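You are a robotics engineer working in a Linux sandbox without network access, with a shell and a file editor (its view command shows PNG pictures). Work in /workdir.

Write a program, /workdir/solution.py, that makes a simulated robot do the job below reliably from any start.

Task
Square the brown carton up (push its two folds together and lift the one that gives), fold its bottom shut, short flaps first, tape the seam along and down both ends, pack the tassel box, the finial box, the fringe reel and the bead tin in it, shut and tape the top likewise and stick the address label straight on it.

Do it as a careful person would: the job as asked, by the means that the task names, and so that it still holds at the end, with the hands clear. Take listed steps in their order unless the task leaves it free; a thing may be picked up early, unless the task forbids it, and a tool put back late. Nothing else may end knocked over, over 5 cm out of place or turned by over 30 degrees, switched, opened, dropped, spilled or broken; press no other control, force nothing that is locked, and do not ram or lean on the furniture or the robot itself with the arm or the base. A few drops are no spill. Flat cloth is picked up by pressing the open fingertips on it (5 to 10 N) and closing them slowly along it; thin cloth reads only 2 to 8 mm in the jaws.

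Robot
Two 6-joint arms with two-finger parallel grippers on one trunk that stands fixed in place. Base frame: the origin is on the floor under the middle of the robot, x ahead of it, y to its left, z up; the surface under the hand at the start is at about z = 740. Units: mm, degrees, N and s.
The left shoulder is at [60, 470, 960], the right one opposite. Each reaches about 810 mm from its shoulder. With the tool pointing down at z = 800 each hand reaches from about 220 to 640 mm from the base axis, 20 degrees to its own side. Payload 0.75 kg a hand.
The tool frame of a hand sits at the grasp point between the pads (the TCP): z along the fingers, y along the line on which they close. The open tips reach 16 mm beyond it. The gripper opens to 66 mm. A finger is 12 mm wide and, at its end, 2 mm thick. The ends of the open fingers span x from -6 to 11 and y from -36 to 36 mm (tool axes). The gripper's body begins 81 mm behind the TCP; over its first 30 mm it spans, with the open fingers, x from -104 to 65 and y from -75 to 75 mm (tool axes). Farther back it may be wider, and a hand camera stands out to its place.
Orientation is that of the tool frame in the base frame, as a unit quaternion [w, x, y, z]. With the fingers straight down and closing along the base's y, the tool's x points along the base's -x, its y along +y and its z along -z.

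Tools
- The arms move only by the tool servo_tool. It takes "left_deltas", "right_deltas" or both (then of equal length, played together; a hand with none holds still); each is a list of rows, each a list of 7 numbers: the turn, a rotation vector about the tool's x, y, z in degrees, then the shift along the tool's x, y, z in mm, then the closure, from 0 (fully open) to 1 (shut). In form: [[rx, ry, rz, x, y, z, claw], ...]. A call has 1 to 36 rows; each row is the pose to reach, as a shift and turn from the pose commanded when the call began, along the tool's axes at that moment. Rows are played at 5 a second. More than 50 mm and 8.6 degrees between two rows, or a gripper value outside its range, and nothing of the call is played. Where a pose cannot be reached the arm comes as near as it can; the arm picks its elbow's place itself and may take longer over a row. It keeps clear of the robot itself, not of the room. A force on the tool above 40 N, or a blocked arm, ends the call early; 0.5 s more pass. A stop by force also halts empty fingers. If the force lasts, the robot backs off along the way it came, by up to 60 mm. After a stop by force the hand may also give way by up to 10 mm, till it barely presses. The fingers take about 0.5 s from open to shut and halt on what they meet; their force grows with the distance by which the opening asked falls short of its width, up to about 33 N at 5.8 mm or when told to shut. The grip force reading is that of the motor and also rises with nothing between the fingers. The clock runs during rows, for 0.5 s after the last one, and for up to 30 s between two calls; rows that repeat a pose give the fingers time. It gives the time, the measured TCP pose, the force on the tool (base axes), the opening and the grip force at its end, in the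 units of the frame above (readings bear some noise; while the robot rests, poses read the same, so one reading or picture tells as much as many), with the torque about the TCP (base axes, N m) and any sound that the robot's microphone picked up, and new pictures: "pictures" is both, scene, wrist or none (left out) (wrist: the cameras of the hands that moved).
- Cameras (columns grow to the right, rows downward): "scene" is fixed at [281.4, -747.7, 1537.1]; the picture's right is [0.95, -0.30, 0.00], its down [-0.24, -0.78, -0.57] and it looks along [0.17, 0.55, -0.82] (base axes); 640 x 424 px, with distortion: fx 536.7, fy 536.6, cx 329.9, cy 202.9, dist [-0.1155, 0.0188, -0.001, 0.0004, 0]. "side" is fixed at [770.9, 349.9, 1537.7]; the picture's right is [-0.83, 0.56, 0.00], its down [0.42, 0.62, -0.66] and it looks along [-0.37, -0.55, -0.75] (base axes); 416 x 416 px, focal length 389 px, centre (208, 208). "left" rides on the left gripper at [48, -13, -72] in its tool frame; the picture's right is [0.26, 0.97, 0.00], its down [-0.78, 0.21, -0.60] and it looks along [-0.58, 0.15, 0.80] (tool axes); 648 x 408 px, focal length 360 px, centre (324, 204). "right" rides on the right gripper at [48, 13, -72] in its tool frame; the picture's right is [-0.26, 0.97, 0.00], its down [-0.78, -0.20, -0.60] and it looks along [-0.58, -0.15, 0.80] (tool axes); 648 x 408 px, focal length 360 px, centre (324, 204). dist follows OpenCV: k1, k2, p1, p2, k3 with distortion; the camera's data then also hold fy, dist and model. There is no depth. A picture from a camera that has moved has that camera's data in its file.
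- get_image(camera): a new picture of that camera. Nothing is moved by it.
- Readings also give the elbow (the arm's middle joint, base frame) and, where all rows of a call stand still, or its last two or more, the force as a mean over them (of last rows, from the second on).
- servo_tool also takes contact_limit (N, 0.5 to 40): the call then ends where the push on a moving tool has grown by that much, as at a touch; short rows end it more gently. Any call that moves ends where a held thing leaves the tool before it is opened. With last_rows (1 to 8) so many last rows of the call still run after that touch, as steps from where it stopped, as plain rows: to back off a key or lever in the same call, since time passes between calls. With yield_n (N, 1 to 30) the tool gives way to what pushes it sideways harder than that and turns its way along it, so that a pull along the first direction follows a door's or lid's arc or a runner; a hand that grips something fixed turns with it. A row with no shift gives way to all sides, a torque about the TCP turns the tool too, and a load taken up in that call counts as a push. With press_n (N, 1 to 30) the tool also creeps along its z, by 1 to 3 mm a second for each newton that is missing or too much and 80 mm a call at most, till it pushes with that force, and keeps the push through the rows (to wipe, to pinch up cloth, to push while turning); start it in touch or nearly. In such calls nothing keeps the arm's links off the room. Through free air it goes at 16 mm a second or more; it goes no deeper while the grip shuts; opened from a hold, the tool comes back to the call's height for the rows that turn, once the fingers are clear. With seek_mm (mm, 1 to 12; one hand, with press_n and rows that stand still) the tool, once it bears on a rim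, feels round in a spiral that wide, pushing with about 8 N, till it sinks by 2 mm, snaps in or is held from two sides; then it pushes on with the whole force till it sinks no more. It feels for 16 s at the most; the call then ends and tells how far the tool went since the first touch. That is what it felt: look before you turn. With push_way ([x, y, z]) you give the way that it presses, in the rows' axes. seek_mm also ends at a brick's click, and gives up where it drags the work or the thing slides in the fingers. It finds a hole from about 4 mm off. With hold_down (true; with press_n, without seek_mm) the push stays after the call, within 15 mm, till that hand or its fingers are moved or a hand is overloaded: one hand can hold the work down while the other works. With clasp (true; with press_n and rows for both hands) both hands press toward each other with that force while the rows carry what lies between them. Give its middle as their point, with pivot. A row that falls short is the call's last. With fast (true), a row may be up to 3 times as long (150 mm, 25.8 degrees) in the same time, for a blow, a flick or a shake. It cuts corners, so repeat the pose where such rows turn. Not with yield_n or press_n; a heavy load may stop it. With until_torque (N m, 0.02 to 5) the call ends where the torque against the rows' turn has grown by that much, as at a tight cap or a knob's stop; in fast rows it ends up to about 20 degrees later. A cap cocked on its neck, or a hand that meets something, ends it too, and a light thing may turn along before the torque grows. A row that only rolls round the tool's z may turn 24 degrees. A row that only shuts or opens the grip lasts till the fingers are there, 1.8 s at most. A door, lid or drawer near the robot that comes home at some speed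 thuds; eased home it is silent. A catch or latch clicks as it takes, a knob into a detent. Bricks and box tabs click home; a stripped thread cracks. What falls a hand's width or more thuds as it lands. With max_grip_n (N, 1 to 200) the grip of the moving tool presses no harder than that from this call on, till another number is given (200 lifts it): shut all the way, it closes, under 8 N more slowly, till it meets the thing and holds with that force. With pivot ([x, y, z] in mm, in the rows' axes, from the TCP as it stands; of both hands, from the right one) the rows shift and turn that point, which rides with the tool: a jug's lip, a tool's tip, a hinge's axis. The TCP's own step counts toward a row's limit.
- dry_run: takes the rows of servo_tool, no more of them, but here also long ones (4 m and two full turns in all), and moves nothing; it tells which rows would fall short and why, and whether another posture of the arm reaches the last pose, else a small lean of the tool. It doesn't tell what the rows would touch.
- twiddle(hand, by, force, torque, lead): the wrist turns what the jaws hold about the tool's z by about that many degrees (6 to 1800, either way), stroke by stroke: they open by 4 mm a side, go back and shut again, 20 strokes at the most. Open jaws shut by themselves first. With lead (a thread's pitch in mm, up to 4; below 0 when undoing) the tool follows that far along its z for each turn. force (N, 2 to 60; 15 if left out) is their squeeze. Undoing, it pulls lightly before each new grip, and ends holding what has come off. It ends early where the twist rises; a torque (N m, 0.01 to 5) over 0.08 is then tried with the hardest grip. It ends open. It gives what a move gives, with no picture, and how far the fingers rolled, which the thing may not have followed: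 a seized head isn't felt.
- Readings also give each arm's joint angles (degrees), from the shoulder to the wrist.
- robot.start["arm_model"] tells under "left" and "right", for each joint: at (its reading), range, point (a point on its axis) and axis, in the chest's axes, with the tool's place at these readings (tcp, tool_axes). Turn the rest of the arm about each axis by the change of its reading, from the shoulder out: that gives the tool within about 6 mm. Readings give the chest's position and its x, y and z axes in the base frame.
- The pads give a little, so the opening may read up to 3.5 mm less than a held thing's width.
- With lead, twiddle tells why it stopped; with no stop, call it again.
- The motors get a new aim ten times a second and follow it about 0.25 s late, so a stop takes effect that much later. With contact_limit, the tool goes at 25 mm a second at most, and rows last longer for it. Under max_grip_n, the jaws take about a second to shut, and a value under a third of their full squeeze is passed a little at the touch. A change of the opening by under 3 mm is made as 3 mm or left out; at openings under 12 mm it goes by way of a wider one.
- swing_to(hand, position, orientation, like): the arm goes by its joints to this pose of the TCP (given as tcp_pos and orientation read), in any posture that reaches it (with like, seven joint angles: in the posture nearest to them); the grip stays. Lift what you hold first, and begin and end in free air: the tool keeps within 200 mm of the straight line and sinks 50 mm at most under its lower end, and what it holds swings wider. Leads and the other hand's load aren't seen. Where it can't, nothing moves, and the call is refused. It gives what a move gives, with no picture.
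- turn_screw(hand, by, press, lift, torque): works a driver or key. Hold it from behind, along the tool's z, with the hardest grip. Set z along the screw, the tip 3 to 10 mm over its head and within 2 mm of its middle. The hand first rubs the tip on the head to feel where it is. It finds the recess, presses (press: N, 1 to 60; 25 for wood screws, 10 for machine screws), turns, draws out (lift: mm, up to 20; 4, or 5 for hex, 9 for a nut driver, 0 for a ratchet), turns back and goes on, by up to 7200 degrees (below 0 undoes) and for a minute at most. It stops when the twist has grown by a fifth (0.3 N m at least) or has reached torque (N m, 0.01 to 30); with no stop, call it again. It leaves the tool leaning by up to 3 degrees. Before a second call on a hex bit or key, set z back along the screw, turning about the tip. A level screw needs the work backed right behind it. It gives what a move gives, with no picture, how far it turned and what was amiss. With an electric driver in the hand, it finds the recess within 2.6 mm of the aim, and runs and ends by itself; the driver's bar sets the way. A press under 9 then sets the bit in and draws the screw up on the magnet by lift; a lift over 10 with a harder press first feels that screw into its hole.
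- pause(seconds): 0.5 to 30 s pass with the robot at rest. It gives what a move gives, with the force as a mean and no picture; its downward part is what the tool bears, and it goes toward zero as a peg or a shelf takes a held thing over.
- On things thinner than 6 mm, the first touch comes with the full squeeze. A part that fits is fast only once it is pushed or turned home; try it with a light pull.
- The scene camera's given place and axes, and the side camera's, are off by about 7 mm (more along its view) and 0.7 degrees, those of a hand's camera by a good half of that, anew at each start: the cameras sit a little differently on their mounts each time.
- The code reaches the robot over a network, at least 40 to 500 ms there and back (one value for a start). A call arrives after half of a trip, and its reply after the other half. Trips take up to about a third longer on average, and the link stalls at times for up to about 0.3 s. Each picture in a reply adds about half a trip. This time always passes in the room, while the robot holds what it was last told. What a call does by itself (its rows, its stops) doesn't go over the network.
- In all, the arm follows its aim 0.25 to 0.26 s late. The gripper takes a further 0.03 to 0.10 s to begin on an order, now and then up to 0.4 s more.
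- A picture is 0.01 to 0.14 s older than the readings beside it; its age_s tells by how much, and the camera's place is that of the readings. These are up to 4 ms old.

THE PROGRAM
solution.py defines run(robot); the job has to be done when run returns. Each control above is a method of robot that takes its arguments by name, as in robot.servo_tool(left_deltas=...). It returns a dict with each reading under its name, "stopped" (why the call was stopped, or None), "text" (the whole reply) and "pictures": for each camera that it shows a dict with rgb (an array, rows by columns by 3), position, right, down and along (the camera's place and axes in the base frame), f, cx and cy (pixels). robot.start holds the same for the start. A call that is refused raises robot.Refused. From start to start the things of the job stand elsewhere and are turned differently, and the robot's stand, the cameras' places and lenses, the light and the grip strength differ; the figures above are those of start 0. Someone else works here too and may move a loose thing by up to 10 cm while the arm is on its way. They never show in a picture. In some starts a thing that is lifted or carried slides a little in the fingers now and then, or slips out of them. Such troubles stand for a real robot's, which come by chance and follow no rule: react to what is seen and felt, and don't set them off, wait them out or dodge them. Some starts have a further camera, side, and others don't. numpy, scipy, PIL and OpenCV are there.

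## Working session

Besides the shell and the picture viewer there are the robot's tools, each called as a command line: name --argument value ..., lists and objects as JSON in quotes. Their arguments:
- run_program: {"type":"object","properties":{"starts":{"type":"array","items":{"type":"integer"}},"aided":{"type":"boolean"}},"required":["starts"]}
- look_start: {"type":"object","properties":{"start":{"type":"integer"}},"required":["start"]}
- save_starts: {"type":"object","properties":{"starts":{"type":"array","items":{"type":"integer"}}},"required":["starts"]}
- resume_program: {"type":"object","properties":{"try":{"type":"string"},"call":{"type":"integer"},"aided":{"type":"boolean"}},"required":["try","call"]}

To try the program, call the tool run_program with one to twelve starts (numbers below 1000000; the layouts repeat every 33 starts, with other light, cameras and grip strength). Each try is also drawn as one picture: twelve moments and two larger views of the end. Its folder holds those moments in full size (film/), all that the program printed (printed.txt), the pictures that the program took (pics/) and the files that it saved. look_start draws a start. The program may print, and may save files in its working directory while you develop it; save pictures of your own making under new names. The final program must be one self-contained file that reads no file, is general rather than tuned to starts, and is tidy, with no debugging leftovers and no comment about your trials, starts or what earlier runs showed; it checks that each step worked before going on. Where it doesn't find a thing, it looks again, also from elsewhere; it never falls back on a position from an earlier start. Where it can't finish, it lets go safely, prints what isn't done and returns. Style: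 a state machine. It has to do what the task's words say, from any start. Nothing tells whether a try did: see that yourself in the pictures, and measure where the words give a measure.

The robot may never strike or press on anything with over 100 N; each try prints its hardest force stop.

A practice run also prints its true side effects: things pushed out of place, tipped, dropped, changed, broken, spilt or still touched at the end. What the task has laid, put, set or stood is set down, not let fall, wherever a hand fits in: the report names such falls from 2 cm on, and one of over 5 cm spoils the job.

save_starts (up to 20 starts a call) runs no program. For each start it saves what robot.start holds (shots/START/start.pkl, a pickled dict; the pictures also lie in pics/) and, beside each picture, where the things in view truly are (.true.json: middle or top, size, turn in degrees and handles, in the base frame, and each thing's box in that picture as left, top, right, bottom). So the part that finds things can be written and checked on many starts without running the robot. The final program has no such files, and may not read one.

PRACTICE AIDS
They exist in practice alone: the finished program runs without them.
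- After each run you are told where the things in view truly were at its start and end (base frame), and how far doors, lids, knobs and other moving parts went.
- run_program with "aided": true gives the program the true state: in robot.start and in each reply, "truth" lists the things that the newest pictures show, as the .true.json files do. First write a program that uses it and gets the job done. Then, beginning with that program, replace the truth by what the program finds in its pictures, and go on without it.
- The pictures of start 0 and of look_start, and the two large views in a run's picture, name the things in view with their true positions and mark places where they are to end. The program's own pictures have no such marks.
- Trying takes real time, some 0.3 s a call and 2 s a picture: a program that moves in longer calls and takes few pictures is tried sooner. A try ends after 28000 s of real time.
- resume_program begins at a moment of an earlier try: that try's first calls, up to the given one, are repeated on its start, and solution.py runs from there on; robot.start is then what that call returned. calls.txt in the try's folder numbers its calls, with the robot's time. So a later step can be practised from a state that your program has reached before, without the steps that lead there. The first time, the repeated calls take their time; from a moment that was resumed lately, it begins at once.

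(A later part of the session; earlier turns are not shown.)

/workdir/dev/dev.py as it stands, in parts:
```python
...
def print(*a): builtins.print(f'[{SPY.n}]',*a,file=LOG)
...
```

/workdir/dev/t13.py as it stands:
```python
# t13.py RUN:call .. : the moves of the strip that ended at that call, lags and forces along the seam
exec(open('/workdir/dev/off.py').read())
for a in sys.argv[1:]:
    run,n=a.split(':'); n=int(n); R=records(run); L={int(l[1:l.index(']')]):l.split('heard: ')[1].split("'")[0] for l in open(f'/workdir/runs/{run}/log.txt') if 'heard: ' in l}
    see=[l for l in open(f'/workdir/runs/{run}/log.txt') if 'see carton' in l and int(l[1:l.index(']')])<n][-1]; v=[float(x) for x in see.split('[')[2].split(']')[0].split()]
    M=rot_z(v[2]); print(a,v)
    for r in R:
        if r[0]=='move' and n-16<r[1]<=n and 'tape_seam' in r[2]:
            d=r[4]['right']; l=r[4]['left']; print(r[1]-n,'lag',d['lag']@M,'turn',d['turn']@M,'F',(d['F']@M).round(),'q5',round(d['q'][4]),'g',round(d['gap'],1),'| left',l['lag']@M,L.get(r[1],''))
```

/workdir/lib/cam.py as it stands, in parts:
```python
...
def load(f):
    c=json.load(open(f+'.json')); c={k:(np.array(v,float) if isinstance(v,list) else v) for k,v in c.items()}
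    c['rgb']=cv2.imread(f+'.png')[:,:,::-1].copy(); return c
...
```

```bash
cd /workdir && cat src/20_arms.py
```

```text
# ---------------------------------------------------------------- arms

UPPER_ARM = vec(60, 0, 300)
FOREARM = 300.0
HAND_LENGTH = 199.7
TIP = 16.0
OPENING = 66.0
JOINT_LOW = vec(-175, -104, 11.3, -175, -105, -175)
JOINT_HIGH = vec(175, 70, 178, 175, 126, 175)
STRAIGHT = 10.0  # degrees of wrist bend, under which its two rolls cannot be told apart
GIVE = vec(0.67, 0.162, 0.165, 0.9, 0.62, 2.6)  # degrees that a joint yields to one N m
DRAG = vec(0.22, 0.55, 0.40, 0.11, 0.07, 0.27)  # degrees that it trails by its friction
HAND_BALLS = np.array([(0, 0, -180, 42), (0, 0, -140, 42), (-45, 0, -108, 36), (-78, 0, -108, 36), (44, 0, -84, 34),
                       *((0, y, -96, 26) for y in (-58, -20, 20, 58))])  # x, y, z, radius
FINGER_BALLS = np.array([(0, 1, 10, 7), (0, 4, -10, 10), (0, 7, -35, 15), (0, 10, -62, 19)])
MARGIN = 30.0  # kept from everything on the way through free air


class Way:
    """A waypoint of one hand; what is left out stays, except the push, which ends."""

    def __init__(self, pose=None, gap=None, push=(0, 0, 0)):
        self.pose, self.gap, self.push = pose, gap, vec(*push)


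def tip_at(point, axes):
    """The TCP pose that has the fingertips at a point."""
    return Pose(vec(*point) - TIP * axes[:, 2], axes)


def finely(poses):
    """A path of poses, in steps short enough to follow the wrist by."""
    steps = poses[:1]
    for start, end in zip(poses, poses[1:]):
        count = int(np.max(np.divide(start.apart(end), (40, 8)))) + 1
        steps += [start.blend(end, (i + 1) / count) for i in range(count)]
    return steps


class Arm:
    """One arm: its kinematics, the errors of its readings and what it was last told."""

    def __init__(self, name):
        self.name = name
        self.side = 1 if name == "right" else -1
        self.shoulder = vec(60, -470 * self.side, 960)
        self.errors = np.zeros(15)  # joint zeros, base shift, camera shift, camera turn
        self.read = self.sent = self.goal = None
        self.astray = False  # the servo has fallen short, so that `sent` is not quite what it holds to
        self.gap = self.gap_goal = OPENING
        self.force = np.zeros(3)
        self.push = np.zeros(3)
        self.trail = np.zeros(6)
        self.empty()

    def empty(self):
        self.held = 0.0  # the width of what the fingers hold
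        self.load = (0.0, np.zeros(3))  # weight in N and its place in the tool's axes
        self.point = vec(0, 0, TIP)  # where the hand, or what it holds, pushes
        self.carried = np.zeros((0, 4))  # balls round what it holds

    def chain(self, q):
        """Joint axes, points on them and the TCP pose of the ideal arm."""
        s = self.side
        base = rot_z(s * q[0])
        elbow = self.shoulder + base @ rot_y(q[1]) @ UPPER_ARM
        fore = base @ rot_y(q[1] + q[2])
        wrist = elbow + FOREARM * fore[:, 2]
        rolled = fore @ rot_z(s * q[3])
        tool = rolled @ rot_y(q[4]) @ rot_z(s * q[5])
        axes = np.array([s * UP, base[:, 1], base[:, 1], s * fore[:, 2], rolled[:, 1], s * tool[:, 2]])
        points = np.array([self.shoulder, self.shoulder, elbow, wrist, wrist, wrist])
        return axes, points, Pose(wrist + HAND_LENGTH * tool[:, 2], tool)

    def forward(self, q):
        return self.chain(q)[2]

    def inverse(self, pose, near=None):
        """Joint angles of the ideal arm; beyond its reach, those of the stretched arm."""
        s = self.side
        w = pose.p - HAND_LENGTH * pose.R[:, 2] - self.shoulder
        upper = np.linalg.norm(UPPER_ARM)
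        kink = np.degrees(np.arctan2(UPPER_ARM[0], UPPER_ARM[2]))
        c = (w @ w - upper ** 2 - FOREARM ** 2) / (2 * upper * FOREARM)
        bend = np.arccos(np.clip(c, -1, 1))
        lift = np.arctan2(np.hypot(w[0], w[1]), w[2])
        lift -= np.arctan2(FOREARM * np.sin(bend), upper + FOREARM * np.cos(bend))
        yaw, q2, q3 = azimuth(w), np.degrees(lift) - kink, np.degrees(bend) + kink
        m = (rot_z(yaw) @ rot_y(q2 + q3)).T @ pose.R
        q4, q6 = azimuth(m[:, 2]), azimuth((-m[2, 0], m[2, 1]))
        q5 = np.degrees(np.arccos(np.clip(m[2, 2], -1, 1)))
        both = [vec(s * yaw, q2, q3, s * q4, q5, s * q6),
                vec(s * yaw, q2, q3, s * wrap(q4 + 180), -q5, s * wrap(q6 + 180))]
        if near is None:
            return min(both, key=lambda q: abs(q[3]))
        for q in both:
            q[[3, 5]] = near[[3, 5]] + wrap(q[[3, 5]] - near[[3, 5]])
        return min(both, key=lambda q: np.abs(q - near).sum())

    def true_pose(self, q, errors=None):
        errors = self.errors if errors is None else errors
        return self.forward(q + errors[:6]).shifted(errors[6:9])

    def joints_for(self, pose, near=None):
        """The joint readings at which the tool truly has this pose."""
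        zeros = self.errors[:6]
        return self.inverse(pose.shifted(-self.errors[6:9]), None if near is None else near + zeros) - zeros

    def room(self, q):
        """Degrees left to the nearest joint limit; not over 0 if the arm is stretched out."""
        return min((q + self.errors[:6] - JOINT_LOW).min(), (q - JOINT_LOW).min(), (JOINT_HIGH - q).min())

    def postures(self, poses):
        """For each way of holding the wrist, the joint angles along a path of poses."""
        plain = self.joints_for(poses[0])
        flipped = plain * vec(1, 1, 1, 1, -1, 1) + vec(0, 0, 0, 180, 0, 180)
        flipped[[3, 5]] = wrap(flipped[[3, 5]])
        tracks = []
        for q in (plain, flipped):
            track = []
            for pose in poses:
                q = self.joints_for(pose, q)
                track.append(q)
            tracks.append(np.array(track))
        return tracks

    def track_room(self, track):
        """Degrees left to the limits along a track; a wrist that rolls fast counts as a limit."""
        jerk = np.abs(np.diff(track[:, 3], prepend=track[0, 3])).max()
        return min(min(self.room(q) for q in track), 60 - jerk)

    def best_track(self, poses):
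        """The roomier posture; of two with room enough, the nearer. With a load the wrist is seldom flipped."""
        def worth(track):
            flips = track[0, 4] * self.goal[4] < 0
            flipping = flips * (14 if self.held else 1)
            return min(self.track_room(track), 20) - np.abs(track[0] - self.goal).max() / 100 - flipping

        return max(self.postures(poses), key=worth)

    def hover(self, q, height):
        """Joint angles that have the fingertips higher up, with the wrist held as it is."""
        def miss(bends):
            tip = self.true_pose(np.r_[q[0], bends, q[3:]])((0, 0, TIP)) - target
            return [tip[2], tip @ heading(self.side * q[0]) / 2, (bends[1] - q[2]) / 10]

        if height <= 0:
            return q
        target = self.true_pose(q)((0, 0, TIP)) + height * UP
        return np.r_[q[0], least_squares(miss, q[1:3], bounds=((-100, min(25, q[2] - 1)), (90, 180))).x, q[3:]]

    def balls(self, q):
        """Middles and radii of balls that cover the forearm, the hand and what it holds."""
        _, points, tool = self.chain(q + self.errors[:6])
        finger = FINGER_BALLS + vec(0, self.gap_goal / 2, 0, 0)
        hand = np.vstack([HAND_BALLS, finger, finger * vec(1, -1, 1, 1), self.carried])
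        middles = np.vstack([np.linspace(points[2], points[3], 7), tool(hand[:, :3])]) + self.errors[6:9]
        return middles, np.r_[np.full(7, 38), hand[:, 3]]

    @property
    def pose(self):
        return self.true_pose(self.read)

    @property
    def aimed(self):
        return self.true_pose(self.goal)

    @property
    def busy(self):
        return self.held > 0 or self.push.any()

    @property
    def lag(self):
        """How far the point at which the hand pushes lies from where it was sent."""
        return self.pose(self.point) - self.aimed(self.point)

    def command_for(self, q, trail, push):
        """The pose to ask for, so that the soft joints come to q and press with the push."""
        axes, points, tool = self.chain(q)
        shoulder, elbow, wrist = points[1:4]
        loads = [(1, -7.85 * UP, shoulder + 0.65 * (elbow - shoulder)),
                 (2, -3.14 * UP, elbow + 0.35 * (wrist - elbow)),
                 (3, -3.92 * UP, elbow + 0.85 * (wrist - elbow)),
                 (4, -1.08 * UP, wrist + 45 * tool.R[:, 2]),
                 (5, -5.40 * UP, wrist + tool.R @ vec(-12, 0, 105)),
                 (5, -self.load[0] * UP, tool(self.load[1])),
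                 (5, -push, tool(self.point))]
        torque = np.zeros(6)
        for last, force, place in loads:
            torque[:last + 1] += np.sum(np.cross(place - points, force) * axes, axis=1)[:last + 1] / 1000
        return self.forward(q - GIVE * torque + DRAG * trail)


class Robot:
    """Moves the hands along true poses in the base frame."""

    def __init__(self, link):
        self.link = link
        self.heard = []
        self.arms = {name: Arm(name) for name in HANDS}
        self.left, self.right = self.arms["left"], self.arms["right"]
        self.things = {"table": Solid(Pose(TABLE * UP), block((500, 0, -100), (4000, 4000, 200))),
                       "platform": Solid(Pose(TABLE * UP), block((0, 0, 43), (372, 1400, 100))),
                       "leaflet": Solid(Pose((610, -230, TABLE), rot_y(38)), block((100, 0, 150), (200, 500, 300)))}
        self.note(link.start)
        for arm in self.arms.values():
            arm.goal = arm.read

    def other(self, arm):
        return self.right if arm is self.left else self.left

    def note(self, reply):
        for name, arm in self.arms.items():
            if name + "_tcp_pos" in reply:
                arm.read = np.delete(vec(*reply[name + "_joint angles"]), 2)
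                arm.gap, arm.force = reply[name + "_finger_gap"], vec(*reply[name + "_ft_force"])
        for line in reply["text"].splitlines():
            if line.startswith("heard"):
                self.heard += re.findall(r"\w+", line)[1:]
        return reply

    def sounds(self):
        """What has been heard since the last asking."""
        heard, self.heard = self.heard, []
        return heard

    def swing(self, arm, q):
        """Goes by the joints through free air; also settles what the commanded pose is."""
        pose = arm.command_for(q, np.zeros(6), np.zeros(3))
        try:
            reply = self.link.swing_to(hand=arm.name, position=pose.p.tolist(), orientation=to_quaternion(pose.R),
                                       like=np.insert(q, 2, 0).tolist())
        except self.link.Refused as why:
            raise NoSwing(f"the {arm.name} arm cannot swing: {why}")
        self.note(reply)
        arm.sent, arm.goal, arm.trail, arm.push, arm.astray = pose, q, np.zeros(6), np.zeros(3), False
        if reply["stopped"]:
            self.halted()
            raise Trouble(reply["stopped"])

    def halted(self):
        """A stop leaves both hands commanded to stay where they are."""
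        for arm in self.arms.values():
            arm.goal, arm.trail, arm.push = arm.read, np.zeros(6), np.zeros(3)
            arm.sent = arm.command_for(arm.read, arm.trail, arm.push)

    def plan(self, legs, speed, spin):
        """Rows of (joints, gap, push) for each hand that the legs name."""
        arms = [arm for arm in self.arms.values() if any(arm.name in leg for leg in legs)]
        now = {arm.name: (arm.goal, arm.gap_goal, arm.push) for arm in arms}
        rows = []
        for leg in legs:
            count, ends = leg.get("rows", 1), {}
            for arm in arms:
                q, gap, push = now[arm.name]
                way = leg.get(arm.name, Way(push=push))
                start = arm.true_pose(q)
                target = start if way.pose is None else way.pose
                by_joints = not isinstance(target, Pose)
                if by_joints:
                    track = [arm.true_pose(q + t * (target - q)) for t in np.linspace(0, 1, 9)]
                    shift, angle = 8 * np.max([a.apart(b) for a, b in zip(track, track[1:])], axis=0)
                else:
                    shift, angle = start.apart(target)
                count = max(count, 5 * shift / leg.get("speed", speed), 5 * angle / leg.get("spin", spin))
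                ends[arm.name] = (start, target, by_joints, gap if way.gap is None else way.gap, way.push)
            count = int(np.ceil(count - 1e-6))
            begin = dict(now)
            for t in np.arange(1, count + 1) / count:
                for arm in arms:
                    start, target, by_joints, gap, push = ends[arm.name]
                    q0, gap0, push0 = begin[arm.name]
                    if by_joints:
                        q = q0 + t * (target - q0)
                    else:
                        q = arm.joints_for(start.blend(target, t, arm.point), now[arm.name][0])
                    if (q < JOINT_LOW - 4).any() or (q > JOINT_HIGH + 2).any():
                        raise Trouble(f"the {arm.name} arm cannot reach {np.round(arm.true_pose(q).p)}")
                    now[arm.name] = (q, gap0 + t * (gap - gap0), push0 + t * (push - push0))
                rows.append(dict(now))
        return arms, rows

    def commands(self, arms, rows):
        """The poses and gaps to ask for, in steps that one row of the servo can take."""
        steps, before = [], {arm.name: (arm.sent, arm.gap_goal) for arm in arms}
        for row in rows:
            after = {}
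            for arm in arms:
                q, gap, push = row[arm.name]
                arm.trail = np.clip(arm.trail + (q - arm.goal) / (0.5 * DRAG), -1, 1)
                arm.goal, arm.gap_goal, arm.push = q, gap, push
                after[arm.name] = (arm.command_for(q, arm.trail, push), gap)
            shift, angle = np.max([before[name][0].apart(after[name][0]) for name in after], axis=0)
            count = int(max(shift / 48, angle / 8.3)) + 1
            steps += [{name: (before[name][0].blend(pose, (i + 1) / count), gap) for name, (pose, gap) in after.items()}
                      for i in range(count)]
            before = after
        return steps

    def move(self, *legs, speed=200.0, spin=37.0, **options):
        """Plays legs of the form {hand: Way}; a Way holds a pose or joint angles."""
        arms, rows = self.plan(legs, speed, spin)
        steps = self.commands(arms, rows)
        for first in range(0, len(steps), 36):
            deltas = {}
            for arm in arms:
                origin = arm.sent.inverse()
                deltas[arm.name + "_deltas"] = lines = []
                for arm.sent, gap in (step[arm.name] for step in steps[first:first + 36]):
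                    delta = origin @ arm.sent
                    lines.append([*rotvec_of(delta.R).tolist(), *delta.p.tolist(),
                                  float(np.clip(1 - gap / OPENING, 0, 1))])
            try:
                reply = self.note(self.link.servo_tool(**deltas, **options))
            except self.link.Refused as why:
                self.halted()
                raise Trouble(f"a move is refused: {why}")
            if reply["stopped"]:
                self.halted()
                for arm in arms:
                    arm.gap_goal = OPENING * (1 - deltas[arm.name + "_deltas"][-1][-1])
            for arm in arms:
                arm.astray |= f"{arm.name} hand out of reach" in reply["text"]
                if arm.gap < arm.held - 13:
                    arm.empty()
                    raise Slip(f"the {arm.name} hand has lost what it held")
            if reply["stopped"]:
                raise Trouble(reply["stopped"])

    def clearance(self, arm, q, other_q=None, leave_out=()):
        """The least gap from an arm to the things in the room and to the other arm, if its joints are given."""
        middles, radii = arm.balls(q)
        gaps = [solid.distance(middles) for name, solid in self.things.items() if name not in leave_out]
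        if other_q is not None:
            theirs, their_radii = self.other(arm).balls(other_q)
            gaps.append((np.linalg.norm(middles[:, None] - theirs, axis=2) - their_radii).min(1))
        return (np.min(gaps, axis=0) - radii).min()

    def shortfall(self, routes):
        """By how much routes that are played together come too near to anything, except about their ends."""
        tracks = {name: np.vstack([np.linspace(a, b, 8 + 24 * (i == 2))
                                   for i, (a, b) in enumerate(zip(route, route[1:]))])
                  for name, route in routes.items()}
        worst = 0.0
        for name, track in tracks.items():
            arm, other = self.arms[name], HANDS[name == "left"]
            others = tracks.get(other, [self.arms[other].goal] * len(track))
            gaps = vec(*(self.clearance(arm, q, other_q) for q, other_q in zip(track, others)))
            places = np.array([arm.forward(q).p for q in track])
            needed = [np.interp(np.linalg.norm(places - places[end], axis=1), (130, 230),
                                (min(gaps[end] - 5, MARGIN), MARGIN)) for end in (0, -1)]
            worst = max(worst, (np.minimum(*needed) - gaps).max())
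        return worst

    def route(self, arm, end):
        """Joint angles on a way up, across and down that is no higher than need be."""
        routes = []
        for level in (TABLE, 830, 900, 980, 1060, 1140, 1220):
            rise, fall = (level - arm.true_pose(q)((0, 0, TIP))[2] for q in (arm.goal, end))
            route = [arm.goal, arm.hover(arm.goal, rise / 2), arm.hover(arm.goal, rise),
                     arm.hover(end, fall), arm.hover(end, fall / 2), end]
            routes.append((self.shortfall({arm.name: route}), route))
            if routes[-1][0] == 0:
                break
        return min(routes, key=lambda pair: pair[0])[1]

    def travel(self, **paths):
        """Takes each hand through free air to the start of its path, in a posture that suits the whole path."""
        self.reach({name: Way(self.arms[name].best_track(finely([way.pose for way in path]))[0], path[0].gap)
                    for name, path in paths.items()})

    def flip_aside(self, arm, bend):
        """Passes the straight wrist far from everything and with no other joint moving."""
        before, after = (vec(15, -10, 125, 0, np.copysign(STRAIGHT + 2, side), 0) for side in (arm.goal[4], bend))
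        self.reach({arm.name: Way(before)}, detour=False)
        self.swing(arm, after)

    def reach(self, leg, detour=True):
        """Goes to joint angles; the servo cannot pass a straight wrist, so that bit is swung."""
        routes = {name: self.route(self.arms[name], way.pose) for name, way in leg.items()}
        if len(routes) > 1 and self.shortfall(routes) > 5:
            for name in sorted(routes, key=lambda name: self.shortfall({name: routes[name]})):
                self.reach({name: leg[name]}, detour)
            return
        if self.shortfall(routes) > MARGIN - 5:
            raise Trouble(f"no free way for the {' and '.join(routes)} hand")
        legs = [{name: Way(route[i], leg[name].gap if i > 2 else None) for name, route in routes.items()
                 if i == 5 or (route[i] != route[i - 1]).any()} for i in range(1, 6)]
        before, beyond = {}, {}
        for name, (_, _, start, end, _, _) in routes.items():
            if start[4] * end[4] < 0 or min(abs(start[4]), abs(end[4])) < STRAIGHT - 1:
                span = end[4] - start[4] or 1e-3
                first, last = np.clip(sorted((bend - start[4]) / span for bend in (-STRAIGHT, STRAIGHT)), 0, 1)
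                beyond[name] = start + last * (end - start)
                before[name] = Way(start + first * (end - start), leg[name].gap)
        if beyond:
            self.move(*filter(None, legs[:2]), {**legs[2], **before})
            for name, q in beyond.items():
                try:
                    self.swing(self.arms[name], q)
                except NoSwing:
                    if not detour:
                        raise
                    self.flip_aside(self.arms[name], q[4])
                    self.reach(leg, detour=False)
                    return
            legs = legs[2:]
        self.move(*filter(None, legs))
        for arm in (self.arms[name] for name in leg if self.arms[name].astray):
            self.swing(arm, arm.goal)

    def go(self, arm, *ways, **options):
        self.move(*({arm.name: way if isinstance(way, Way) else Way(way)} for way in ways), **options)

    def set_gap(self, arm, gap, rows=3, **options):
        self.move({arm.name: Way(gap=gap, push=arm.push)}, {"rows": rows}, **options)
```

```bash
cd /workdir && python3 dev/t14.py '081_*' '082_*' '084_*' 2>&1 | cut -c1-330; python3 dev/t13.py 084_start85:441 084_start85:490 084_start100:$(grep -m1 -o '^\[[0-9]*\].*tape_seam True' runs/084_start100/log.txt | grep -o '^\[[0-9]*' | tr -d '[')
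```

```text
79 68
08149 312 F 0.93 fh -1.8 -13:(3,-2,g0)rsr -12:(4,1,g0)sr -11:(4,4,g0)r -10:(1,-3,g0)r -8:(0,-3,g0)rrr -4:(1,-0,g0)r -3:(-7,15,g0)r -2:(1,29,g0) -1:(4,34,g1)
08166 174 F 0.89 fh 0.54 -13:(3,-3,g0) -12:(5,1,g0)r -11:(4,1,g0)r -10:(-1,-4,g1) -8:(-3,5,g0)rrrr -4:(-2,-2,g0) -3:(-3,2,g0) -2:(-6,2,g1) -1:(-7,3,g1)
08167 170 F 0.93 fh -3.5 -13:(4,-3,g-0) -12:(2,-1,g-0)r -11:(3,1,g-0)r -10:(-2,-3,g-0) -8:(-0,-5,g-0)rrr -4:(-1,1,g-0)r -3:(-7,15,g-0)r -2:(1,31,g0) -1:(4,35,g1)
08177 229 F 0.89 fh -2.3 -13:(0,-3,g0) -12:(7,1,g1)r -11:(4,0,g1)r -10:(-6,-1,g1) -8:(-5,3,g-0)rrrr -4:(-3,-2,g0) -3:(-5,-0,g1) -2:(-7,1,g1) -1:(-4,1,g1)
08177 282 F 1.0 fh -1.8 -13:(3,-2,g0) -12:(5,1,g0)r -11:(4,0,g0)r -10:(-3,-4,g0) -8:(-2,-2,g0)rrrr -4:(-4,-0,g0)r -3:(-5,1,g0)r -2:(-7,2,g1) -1:(-4,2,g1)
08485 137 F 0.93 fh 4.92 -13:(3,-2,g0) -12:(3,1,g0)r -11:(4,1,g0)r -10:(-1,-4,g0) -8:(1,-1,g0)rrrr -4:(-2,1,g0)r -3:(-6,13,g0) -2:(1,29,g0) -1:(4,34,g1)
08485 188 F 0.93 fh 5.09 -13:(6,-2,g0) -12:(4,1,g0)r -11:(5,-0,g0)r -10:(-2,-3,g0) -8:(3,-5,g0)rrr -4:(-5,6,g0)r -3:(-2,14,g0) -2:(1,29,g0) -1:(5,33,g1)
08485 286 F 1.0 fh 4.82 -13:(7,-2,g0)r -12:(5,0,g0)r -11:(7,4,g0)r -10:(-2,-3,g0) -8:(6,-7,g0)rr -4:(0,-1,g0)r -3:(-2,4,g0) -2:(-4,1,g0)r -1:(-3,2,g0)
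08485 441 F 0.89 fh 5.13 -13:(5,-3,g0)r -12:(4,1,g0)sr -11:(8,7,g0)r -10:(-1,-4,g0)r -8:(4,-5,g0)rr -4:(-6,5,g0) -3:(-4,16,g0) -2:(2,29,g0) -1:(5,35,g1)
08485 490 T 0.93 fh 4.75 -13:(6,-4,g0)r -12:(4,1,g0)sr -11:(6,4,g0)r -10:(-1,-5,g0) -8:(4,-7,g0)rrr -4:(-7,6,g0)r -3:(-24,18,g0) -2:(-24,25,g1)r -1:(-29,36,g2)
08497 141 F 0.93 fh -1.8 -13:(5,-2,g0) -12:(9,2,g1) -11:(6,0,g1) -10:(-2,-3,g1)r -8:(-2,-1,g0)rrrr -4:(-5,-3,g1)r -3:(-5,2,g2)r -2:(-5,3,g2)r -1:(-3,2,g2)
084_start85:441 [393.3, -159.3, 138.0, 91.0, 90.8, 90.1, 89.4, 86.3]
-15 lag [-1.4  0.4 -2.2] turn [ 0.1 -0.  -0.2] F [10. 11. -9.] q5 71 g 21.8 | left [ -2.5 -12.2   0. ] 
-14 lag [1.  1.8 1.6] turn [ 0.3  0.1 -0. ] F [14. 11. -4.] q5 83 g 21.8 | left [ -2.5 -12.2   0. ] 
-13 lag [ 5.2  0.7 -2.9] turn [ 0.4 -0.9  0.2] F [-17. -11.  -8.] q5 82 g 21.8 | left [ -2.5 -12.2   0. ] rip
-12 lag [ 4.1 -0.4  1. ] turn [ 0.4 -0.3  0. ] F [ 9. 12. -3.] q5 85 g 21.8 | left [ -2.5 -12.2   0. ] snap, rip
-11 lag [ 7.5 -1.8  6.9] turn [ 0.3 -1.2  0.3] F [14. 14. -3.] q5 94 g 21.8 | left [ -2.5 -12.2   0. ] rip
-10 lag [-0.8  1.1 -4.2] turn [ 0.4 -0.6 -0.2] F [-17. -13.  -5.] q5 89 g 21.8 | left [ -2.7 -12.    0.2] rip
-9 lag [ 1.5 -1.5 -2.9] turn [ 0.4 -0.2  0.5] F [ -5. -12.  -1.] q5 46 g 21.8 | left [ -2.7 -12.    0.2] 
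-8 lag [ 4.1  3.4 -5.1] turn [ 0.8 -0.9 -0.5] F [ -3. -10.   0.] q5 40 g 21.8 | left [ -2.7 -12.    0.2] rip, rip
-7 lag [ 3.8  4.5 -5.2] turn [ 0.9 -0.9 -0.5] F [-3. -8.  0.] q5 40 g 21.8 | left [-2.3 -1.4  2.7] rip
-6 lag [-1.5  1.8 -1.3] turn [ 0.4  0.2 -0. ] F [-5.  9. -7.] q5 50 g 21.8 | left [-1.1 -0.7  0.7] rip, rip, rip
-5 lag [1.8 0.  0.7] turn [-0.1 -0.2  0.2] F [-13.   9.  -1.] q5 96 g 21.8 | left [-1.1 -0.7  0.7] 
-4 lag [-5.9 -0.4  5.1] turn [ 0.   1.2 -0.2] F [ 4.  0. -5.] q5 95 g 21.8 | left [-0.1 -0.4  0.6] 
-3 lag [-4.2 -1.2 15.6] turn [-0.3  1.6  0.2] F [19. -8. -1.] q5 95 g 21.8 | left [ 0.  -0.6  0.5] 
-2 lag [ 2.  -5.8 29.4] turn [-1.3  2.8  1.9] F [19. -7.  4.] q5 91 g 22.1 | left [ 0.  -0.6  0.5] 
-1 lag [ 4.6 -8.9 34.6] turn [-1.2  3.3  2.9] F [19. -5.  7.] q5 88 g 23.1 | left [ 0.  -0.6  0.5] 
0 lag [-0.4  0.8 -2.7] turn [0.4 0.4 0.2] F [ 3.  8. -9.] q5 64 g 22.1 | left [ 0.7 -0.6 -5. ] snap
084_start85:490 [393.5, -160.8, 138.6, 91.3, 90.3, 90.0, 89.8, 86.0]
-15 lag [-2.   1.2 -1.8] turn [ 0.4 -0.1 -0.2] F [  8.  12. -10.] q5 72 g 21.8 | left [ 1.3  1.3 -0.1] 
-14 lag [ 0.5  3.1 -2.8] turn [0.5 0.5 0.1] F [14. 11. -2.] q5 84 g 21.8 | left [ 1.3  1.3 -0.1] 
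-13 lag [ 6.1 -0.  -4. ] turn [ 0.5 -1.   0.3] F [-15.  -8.  -9.] q5 82 g 21.8 | left [ 1.3  1.3 -0.1] rip
-12 lag [ 4.1 -0.3  1.4] turn [ 0.4 -0.4  0.1] F [11. 11. -4.] q5 86 g 21.8 | left [ 1.3  1.3 -0.1] snap, rip
-11 lag [ 5.7 -1.7  3.6] turn [ 0.3 -0.5  0.2] F [14. 13. -2.] q5 94 g 21.8 | left [ 1.3  1.3 -0.1] rip
-10 lag [-0.8  1.8 -4.5] turn [ 0.3 -0.7  0.1] F [-17. -13.  -5.] q5 90 g 21.8 | left [ 1.3  1.3 -0.1] 
-9 lag [-0.1  0.8 -4.1] turn [ 0.6 -0.1  0.3] F [ -5. -11.  -2.] q5 46 g 21.8 | left [ 1.3  1.3 -0.1] 
-8 lag [ 3.7  5.2 -7.2] turn [ 1.1 -0.9 -0.6] F [-3. -7. -2.] q5 40 g 21.8 | left [ 1.3  1.3 -0.1] rip, rip, rip
-7 lag [ 4.3  4.8 -6.4] turn [ 1.  -0.9 -0.7] F [-2. -7. -1.] q5 40 g 21.8 | left [ 0.3 -0.4  2.2] 
-6 lag [-2.2  1.9 -1.7] turn [0.4 0.4 0.2] F [-6.  9. -7.] q5 49 g 21.8 | left [-0.3 -1.3  0.8] rip, rip, rip
-5 lag [ 1.7 -1.3 -0.3] turn [ 0.  -0.2  0.3] F [-13.   9.  -1.] q5 95 g 21.8 | left [-0.4 -1.1  1. ] 
-4 lag [-6.6 -1.2  5.8] turn [-0.1  1.  -0.5] F [15. -8. -6.] q5 95 g 21.8 | left [ 0.4 -1.   0.3] rip
-3 lag [-24.2  -0.1  17.6] turn [ 0.6  3.3 -1.9] F [12. -9. -3.] q5 95 g 21.8 | left [-0.1 -0.9  1. ] 
-2 lag [-24.   -1.6  24.5] turn [ 0.4  4.  -1.5] F [12. -7.  2.] q5 90 g 23.1 | left [ 0.  -1.1  0.8] rip
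-1 lag [-29.   -7.   35.9] turn [-0.1  5.1 -0.7] F [ 9. -7.  6.] q5 88 g 23.9 | left [ 0.  -1.1  0.8] 
0 lag [-1.7  0.8 -3.4] turn [0.3 0.4 0.1] F [  3.  10. -12.] q5 64 g 22.1 | left [-0.5 -0.9 -5.2] rip, snap
084_start100:171 [384.1, -166.7, 136.0, 87.8, 88.2, 90.0, 90.0, 88.9]
-15 lag [ 1.6 -0.3  0.2] turn [-0.1 -0.7 -0.1] F [ 10.  13. -14.] q5 85 g 21.6 | left [-2.4 -9.5 -0.5] 
-14 lag [-0.9  0.7  1.3] turn [-0.1  0.5  0. ] F [-1. -1. -1.] q5 91 g 21.6 | left [-2.4 -9.5 -0.5] 
-13 lag [-0.3  1.4 -2.7] turn [ 0.2 -0.5 -0.2] F [-7.  0. -9.] q5 89 g 21.9 | left [-2.2 -9.7 -0.7] 
-12 lag [ 4.1  0.5 -0.2] turn [0.4 0.  0.7] F [12. 11. -7.] q5 94 g 21.9 | left [-1.8 -8.6 -0.7] rip
-11 lag [ 3.   0.  -0.8] turn [0.2 0.2 0.5] F [15. 12. -8.] q5 101 g 21.9 | left [-1.8 -8.6 -0.7] rip
-10 lag [-1.2 -0.9 -2.9] turn [-0.1 -0.6 -0.1] F [-20. -14.  -1.] q5 97 g 21.9 | left [-0.7 -6.5 -1. ] rip
-9 lag [ 0.7 -0.8 -2.3] turn [ 0.3 -0.3  0.4] F [ -6. -12.   2.] q5 60 g 21.6 | left [-0.9 -6.3 -0.8] 
-8 lag [-2.2  0.6 -0.3] turn [ 0.   0.1 -0. ] F [-2. -4.  3.] q5 56 g 21.6 | left [-2.1 -8.  -1.5] rip, rip, rip
-7 lag [-1.5  2.8 -0.2] turn [ 0.3  0.2 -0.1] F [-1. -2.  2.] q5 56 g 21.6 | left [-1.  -0.8  2. ] 
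-6 lag [-0.5  1.3 -2.3] turn [0.4 0.2 0.1] F [ -7.   9. -10.] q5 65 g 21.6 | left [-1.1 -1.4  0.8] rip, rip, rip
-5 lag [-0.   1.4 -0.6] turn [ 0.3 -0.1 -0.1] F [-14.  10.  -5.] q5 98 g 21.6 | left [-1.1 -1.4  0.8] 
-4 lag [-2.9  0.7 -1.4] turn [ 0.3  0.8 -0.1] F [20. -9. -6.] q5 97 g 21.6 | left [ 0.3 -1.1  0.8] rip
-3 lag [-2.4  1.1  3.9] turn [ 0.5  1.4 -0.1] F [18. -9. -5.] q5 97 g 21.9 | left [ 0.3 -1.1  0.8] 
-2 lag [-4.4  1.1  2.9] turn [ 0.6  1.7 -0.2] F [ 19. -11.  -6.] q5 93 g 21.9 | left [ 0.3 -1.1  0.8] rip
-1 lag [-4.3  0.1  2.2] turn [0.5 1.6 0.1] F [ 18. -10.  -5.] q5 90 g 22.2 | left [ 0.3 -1.1  0.8] rip
0 lag [-2.8  0.2 -2.3] turn [ 0.   0.2 -0.2] F [  3.  11. -17.] q5 83 g 21.9 | left [-1.1 -0.7 -3.8] snap
```

```bash
cd /workdir && python3 dev/t14.py '075_*' '077_*' '079_*' '081_*' '082_*' '084_*' >/dev/null 2>&1; python3 - <<'E'
import pickle,numpy as np
rows=pickle.load(open('/tmp/strips.pkl','rb'))
A=np.array([[r[5][-8][2],r[5][-7][2],r[5][-5][2],r[5][-4][2],r[5][-3][2],r[5][-2][2],r[5][-1][2],r[5][-4][0],r[5][-3][0],r[5][-2][0],r[2],r[3]] for r in rows if all(k in r[5] for k in(-8,-7,-5,-4,-3,-2,-1))])
print(len(A))
for lo,hi in((-20,-4.5),(-4.5,-3),(-3,-1.5),(-1.5,0),(0,1.5),(1.5,3),(3,20)):
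    m=(A[:,0]>lo)&(A[:,0]<=hi)
    if m.any(): print(lo,hi,m.sum(),'z-4',np.percentile(A[m,3],[0,50,100]).round(1),'z-3',np.percentile(A[m,4],[0,50,90,100]).round(1),'rode',(A[m,4]>9).sum(),'ok',((A[m,10]==1)&(A[m,11]==1)).sum())
print('rode:');print(A[A[:,4]>6.5].round(1))
print(np.percentile(A[A[:,4]<9][:,[3,4,5,6]],[0,5,50,95,100],axis=0).round(1))
E
grep -n "LENGTH\b.*=\|^CARD\|^WIDTH\|^HEIGHT" src/*.py | head
```

```text
129
-20 -4.5 7 z-4 [-1.8  1.4  5.8] z-3 [ 1.4 14.1 16.4 17.6] rode 4 ok 2
-4.5 -3 16 z-4 [-3.  -1.2  0.5] z-3 [ 1.4  2.5  5.8 15.5] rode 1 ok 13
-3 -1.5 40 z-4 [-3.4 -1.   1.1] z-3 [-0.7  2.8  5.  12.8] rode 1 ok 37
-1.5 0 39 z-4 [-4.1 -1.4  1.1] z-3 [-0.3  2.3  5.  13.5] rode 1 ok 35
0 1.5 17 z-4 [-2.9 -1.6 -0.3] z-3 [1.  2.2 3.3 5.5] rode 0 ok 15
1.5 3 4 z-4 [-2.  -1.9 -0.1] z-3 [0.3 3.6 6.7 7. ] rode 0 ok 3
3 20 6 z-4 [-3.4 -1.6 -0.5] z-3 [-0.2  1.9  3.5  3.7] rode 0 ok 4
rode:
[[ -3.2  -3.1  -0.8  -0.2  15.5  28.8  34.4   0.9  -7.3   1.3   0.    0.9]
 [ -1.7  -1.9  -2.3  -0.5   6.6   2.5   1.8  -1.1  -2.6  -3.8   1.    1. ]
 [ -4.7  -4.4   0.6   1.4  14.6  30.5  35.1  -0.8  -6.7   1.2   0.    0.9]
 [  2.5   3.3   0.4  -2.    7.    2.    3.2   1.   -2.5  -2.4   1.    1. ]
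 [ -2.8  -2.7  -0.3   0.   12.8   2.5   0.8   1.7  -3.3  -3.2   1.    1. ]
 [ -1.3  -1.4  -0.9   1.1  13.5  28.6  34.1  -2.1  -5.6   0.7   0.    0.9]
 [ -4.9  -4.8   2.6   5.6  14.1  29.2  33.4  -4.9  -2.    0.7   0.    0.9]
 [ -5.1  -5.2   0.7   5.1  15.6  29.4  34.6  -5.9  -4.2   2.    0.    0.9]
 [ -7.2  -6.4  -0.3   5.8  17.6  24.5  35.9  -6.6 -24.2 -24.    1.    0.9]]
[[-4.1 -0.7 -0.2  1. ]
 [-3.1  0.6  0.8  1.1]
 [-1.4  2.5  2.3  2.2]
 [ 0.1  5.5  3.4  3.4]
 [ 1.1  7.   4.5  3.9]]
src/20_arms.py:5:HAND_LENGTH = 199.7
src/35_things.py:5:LENGTH, WIDTH, CARD, FLAP, SLOT = 240.0, 170.0, 3.5, 85.0, 3.0  # inside measures; the card's thickness
src/35_things.py:9:FLAT_LENGTH = LENGTH + WIDTH
src/40_carton.py:177:    hinge = -n * LENGTH / 2 + (SHORT_HINGE - LONG_HINGE) * UP if inward % 180 == 0 else -n * WIDTH / 2
```

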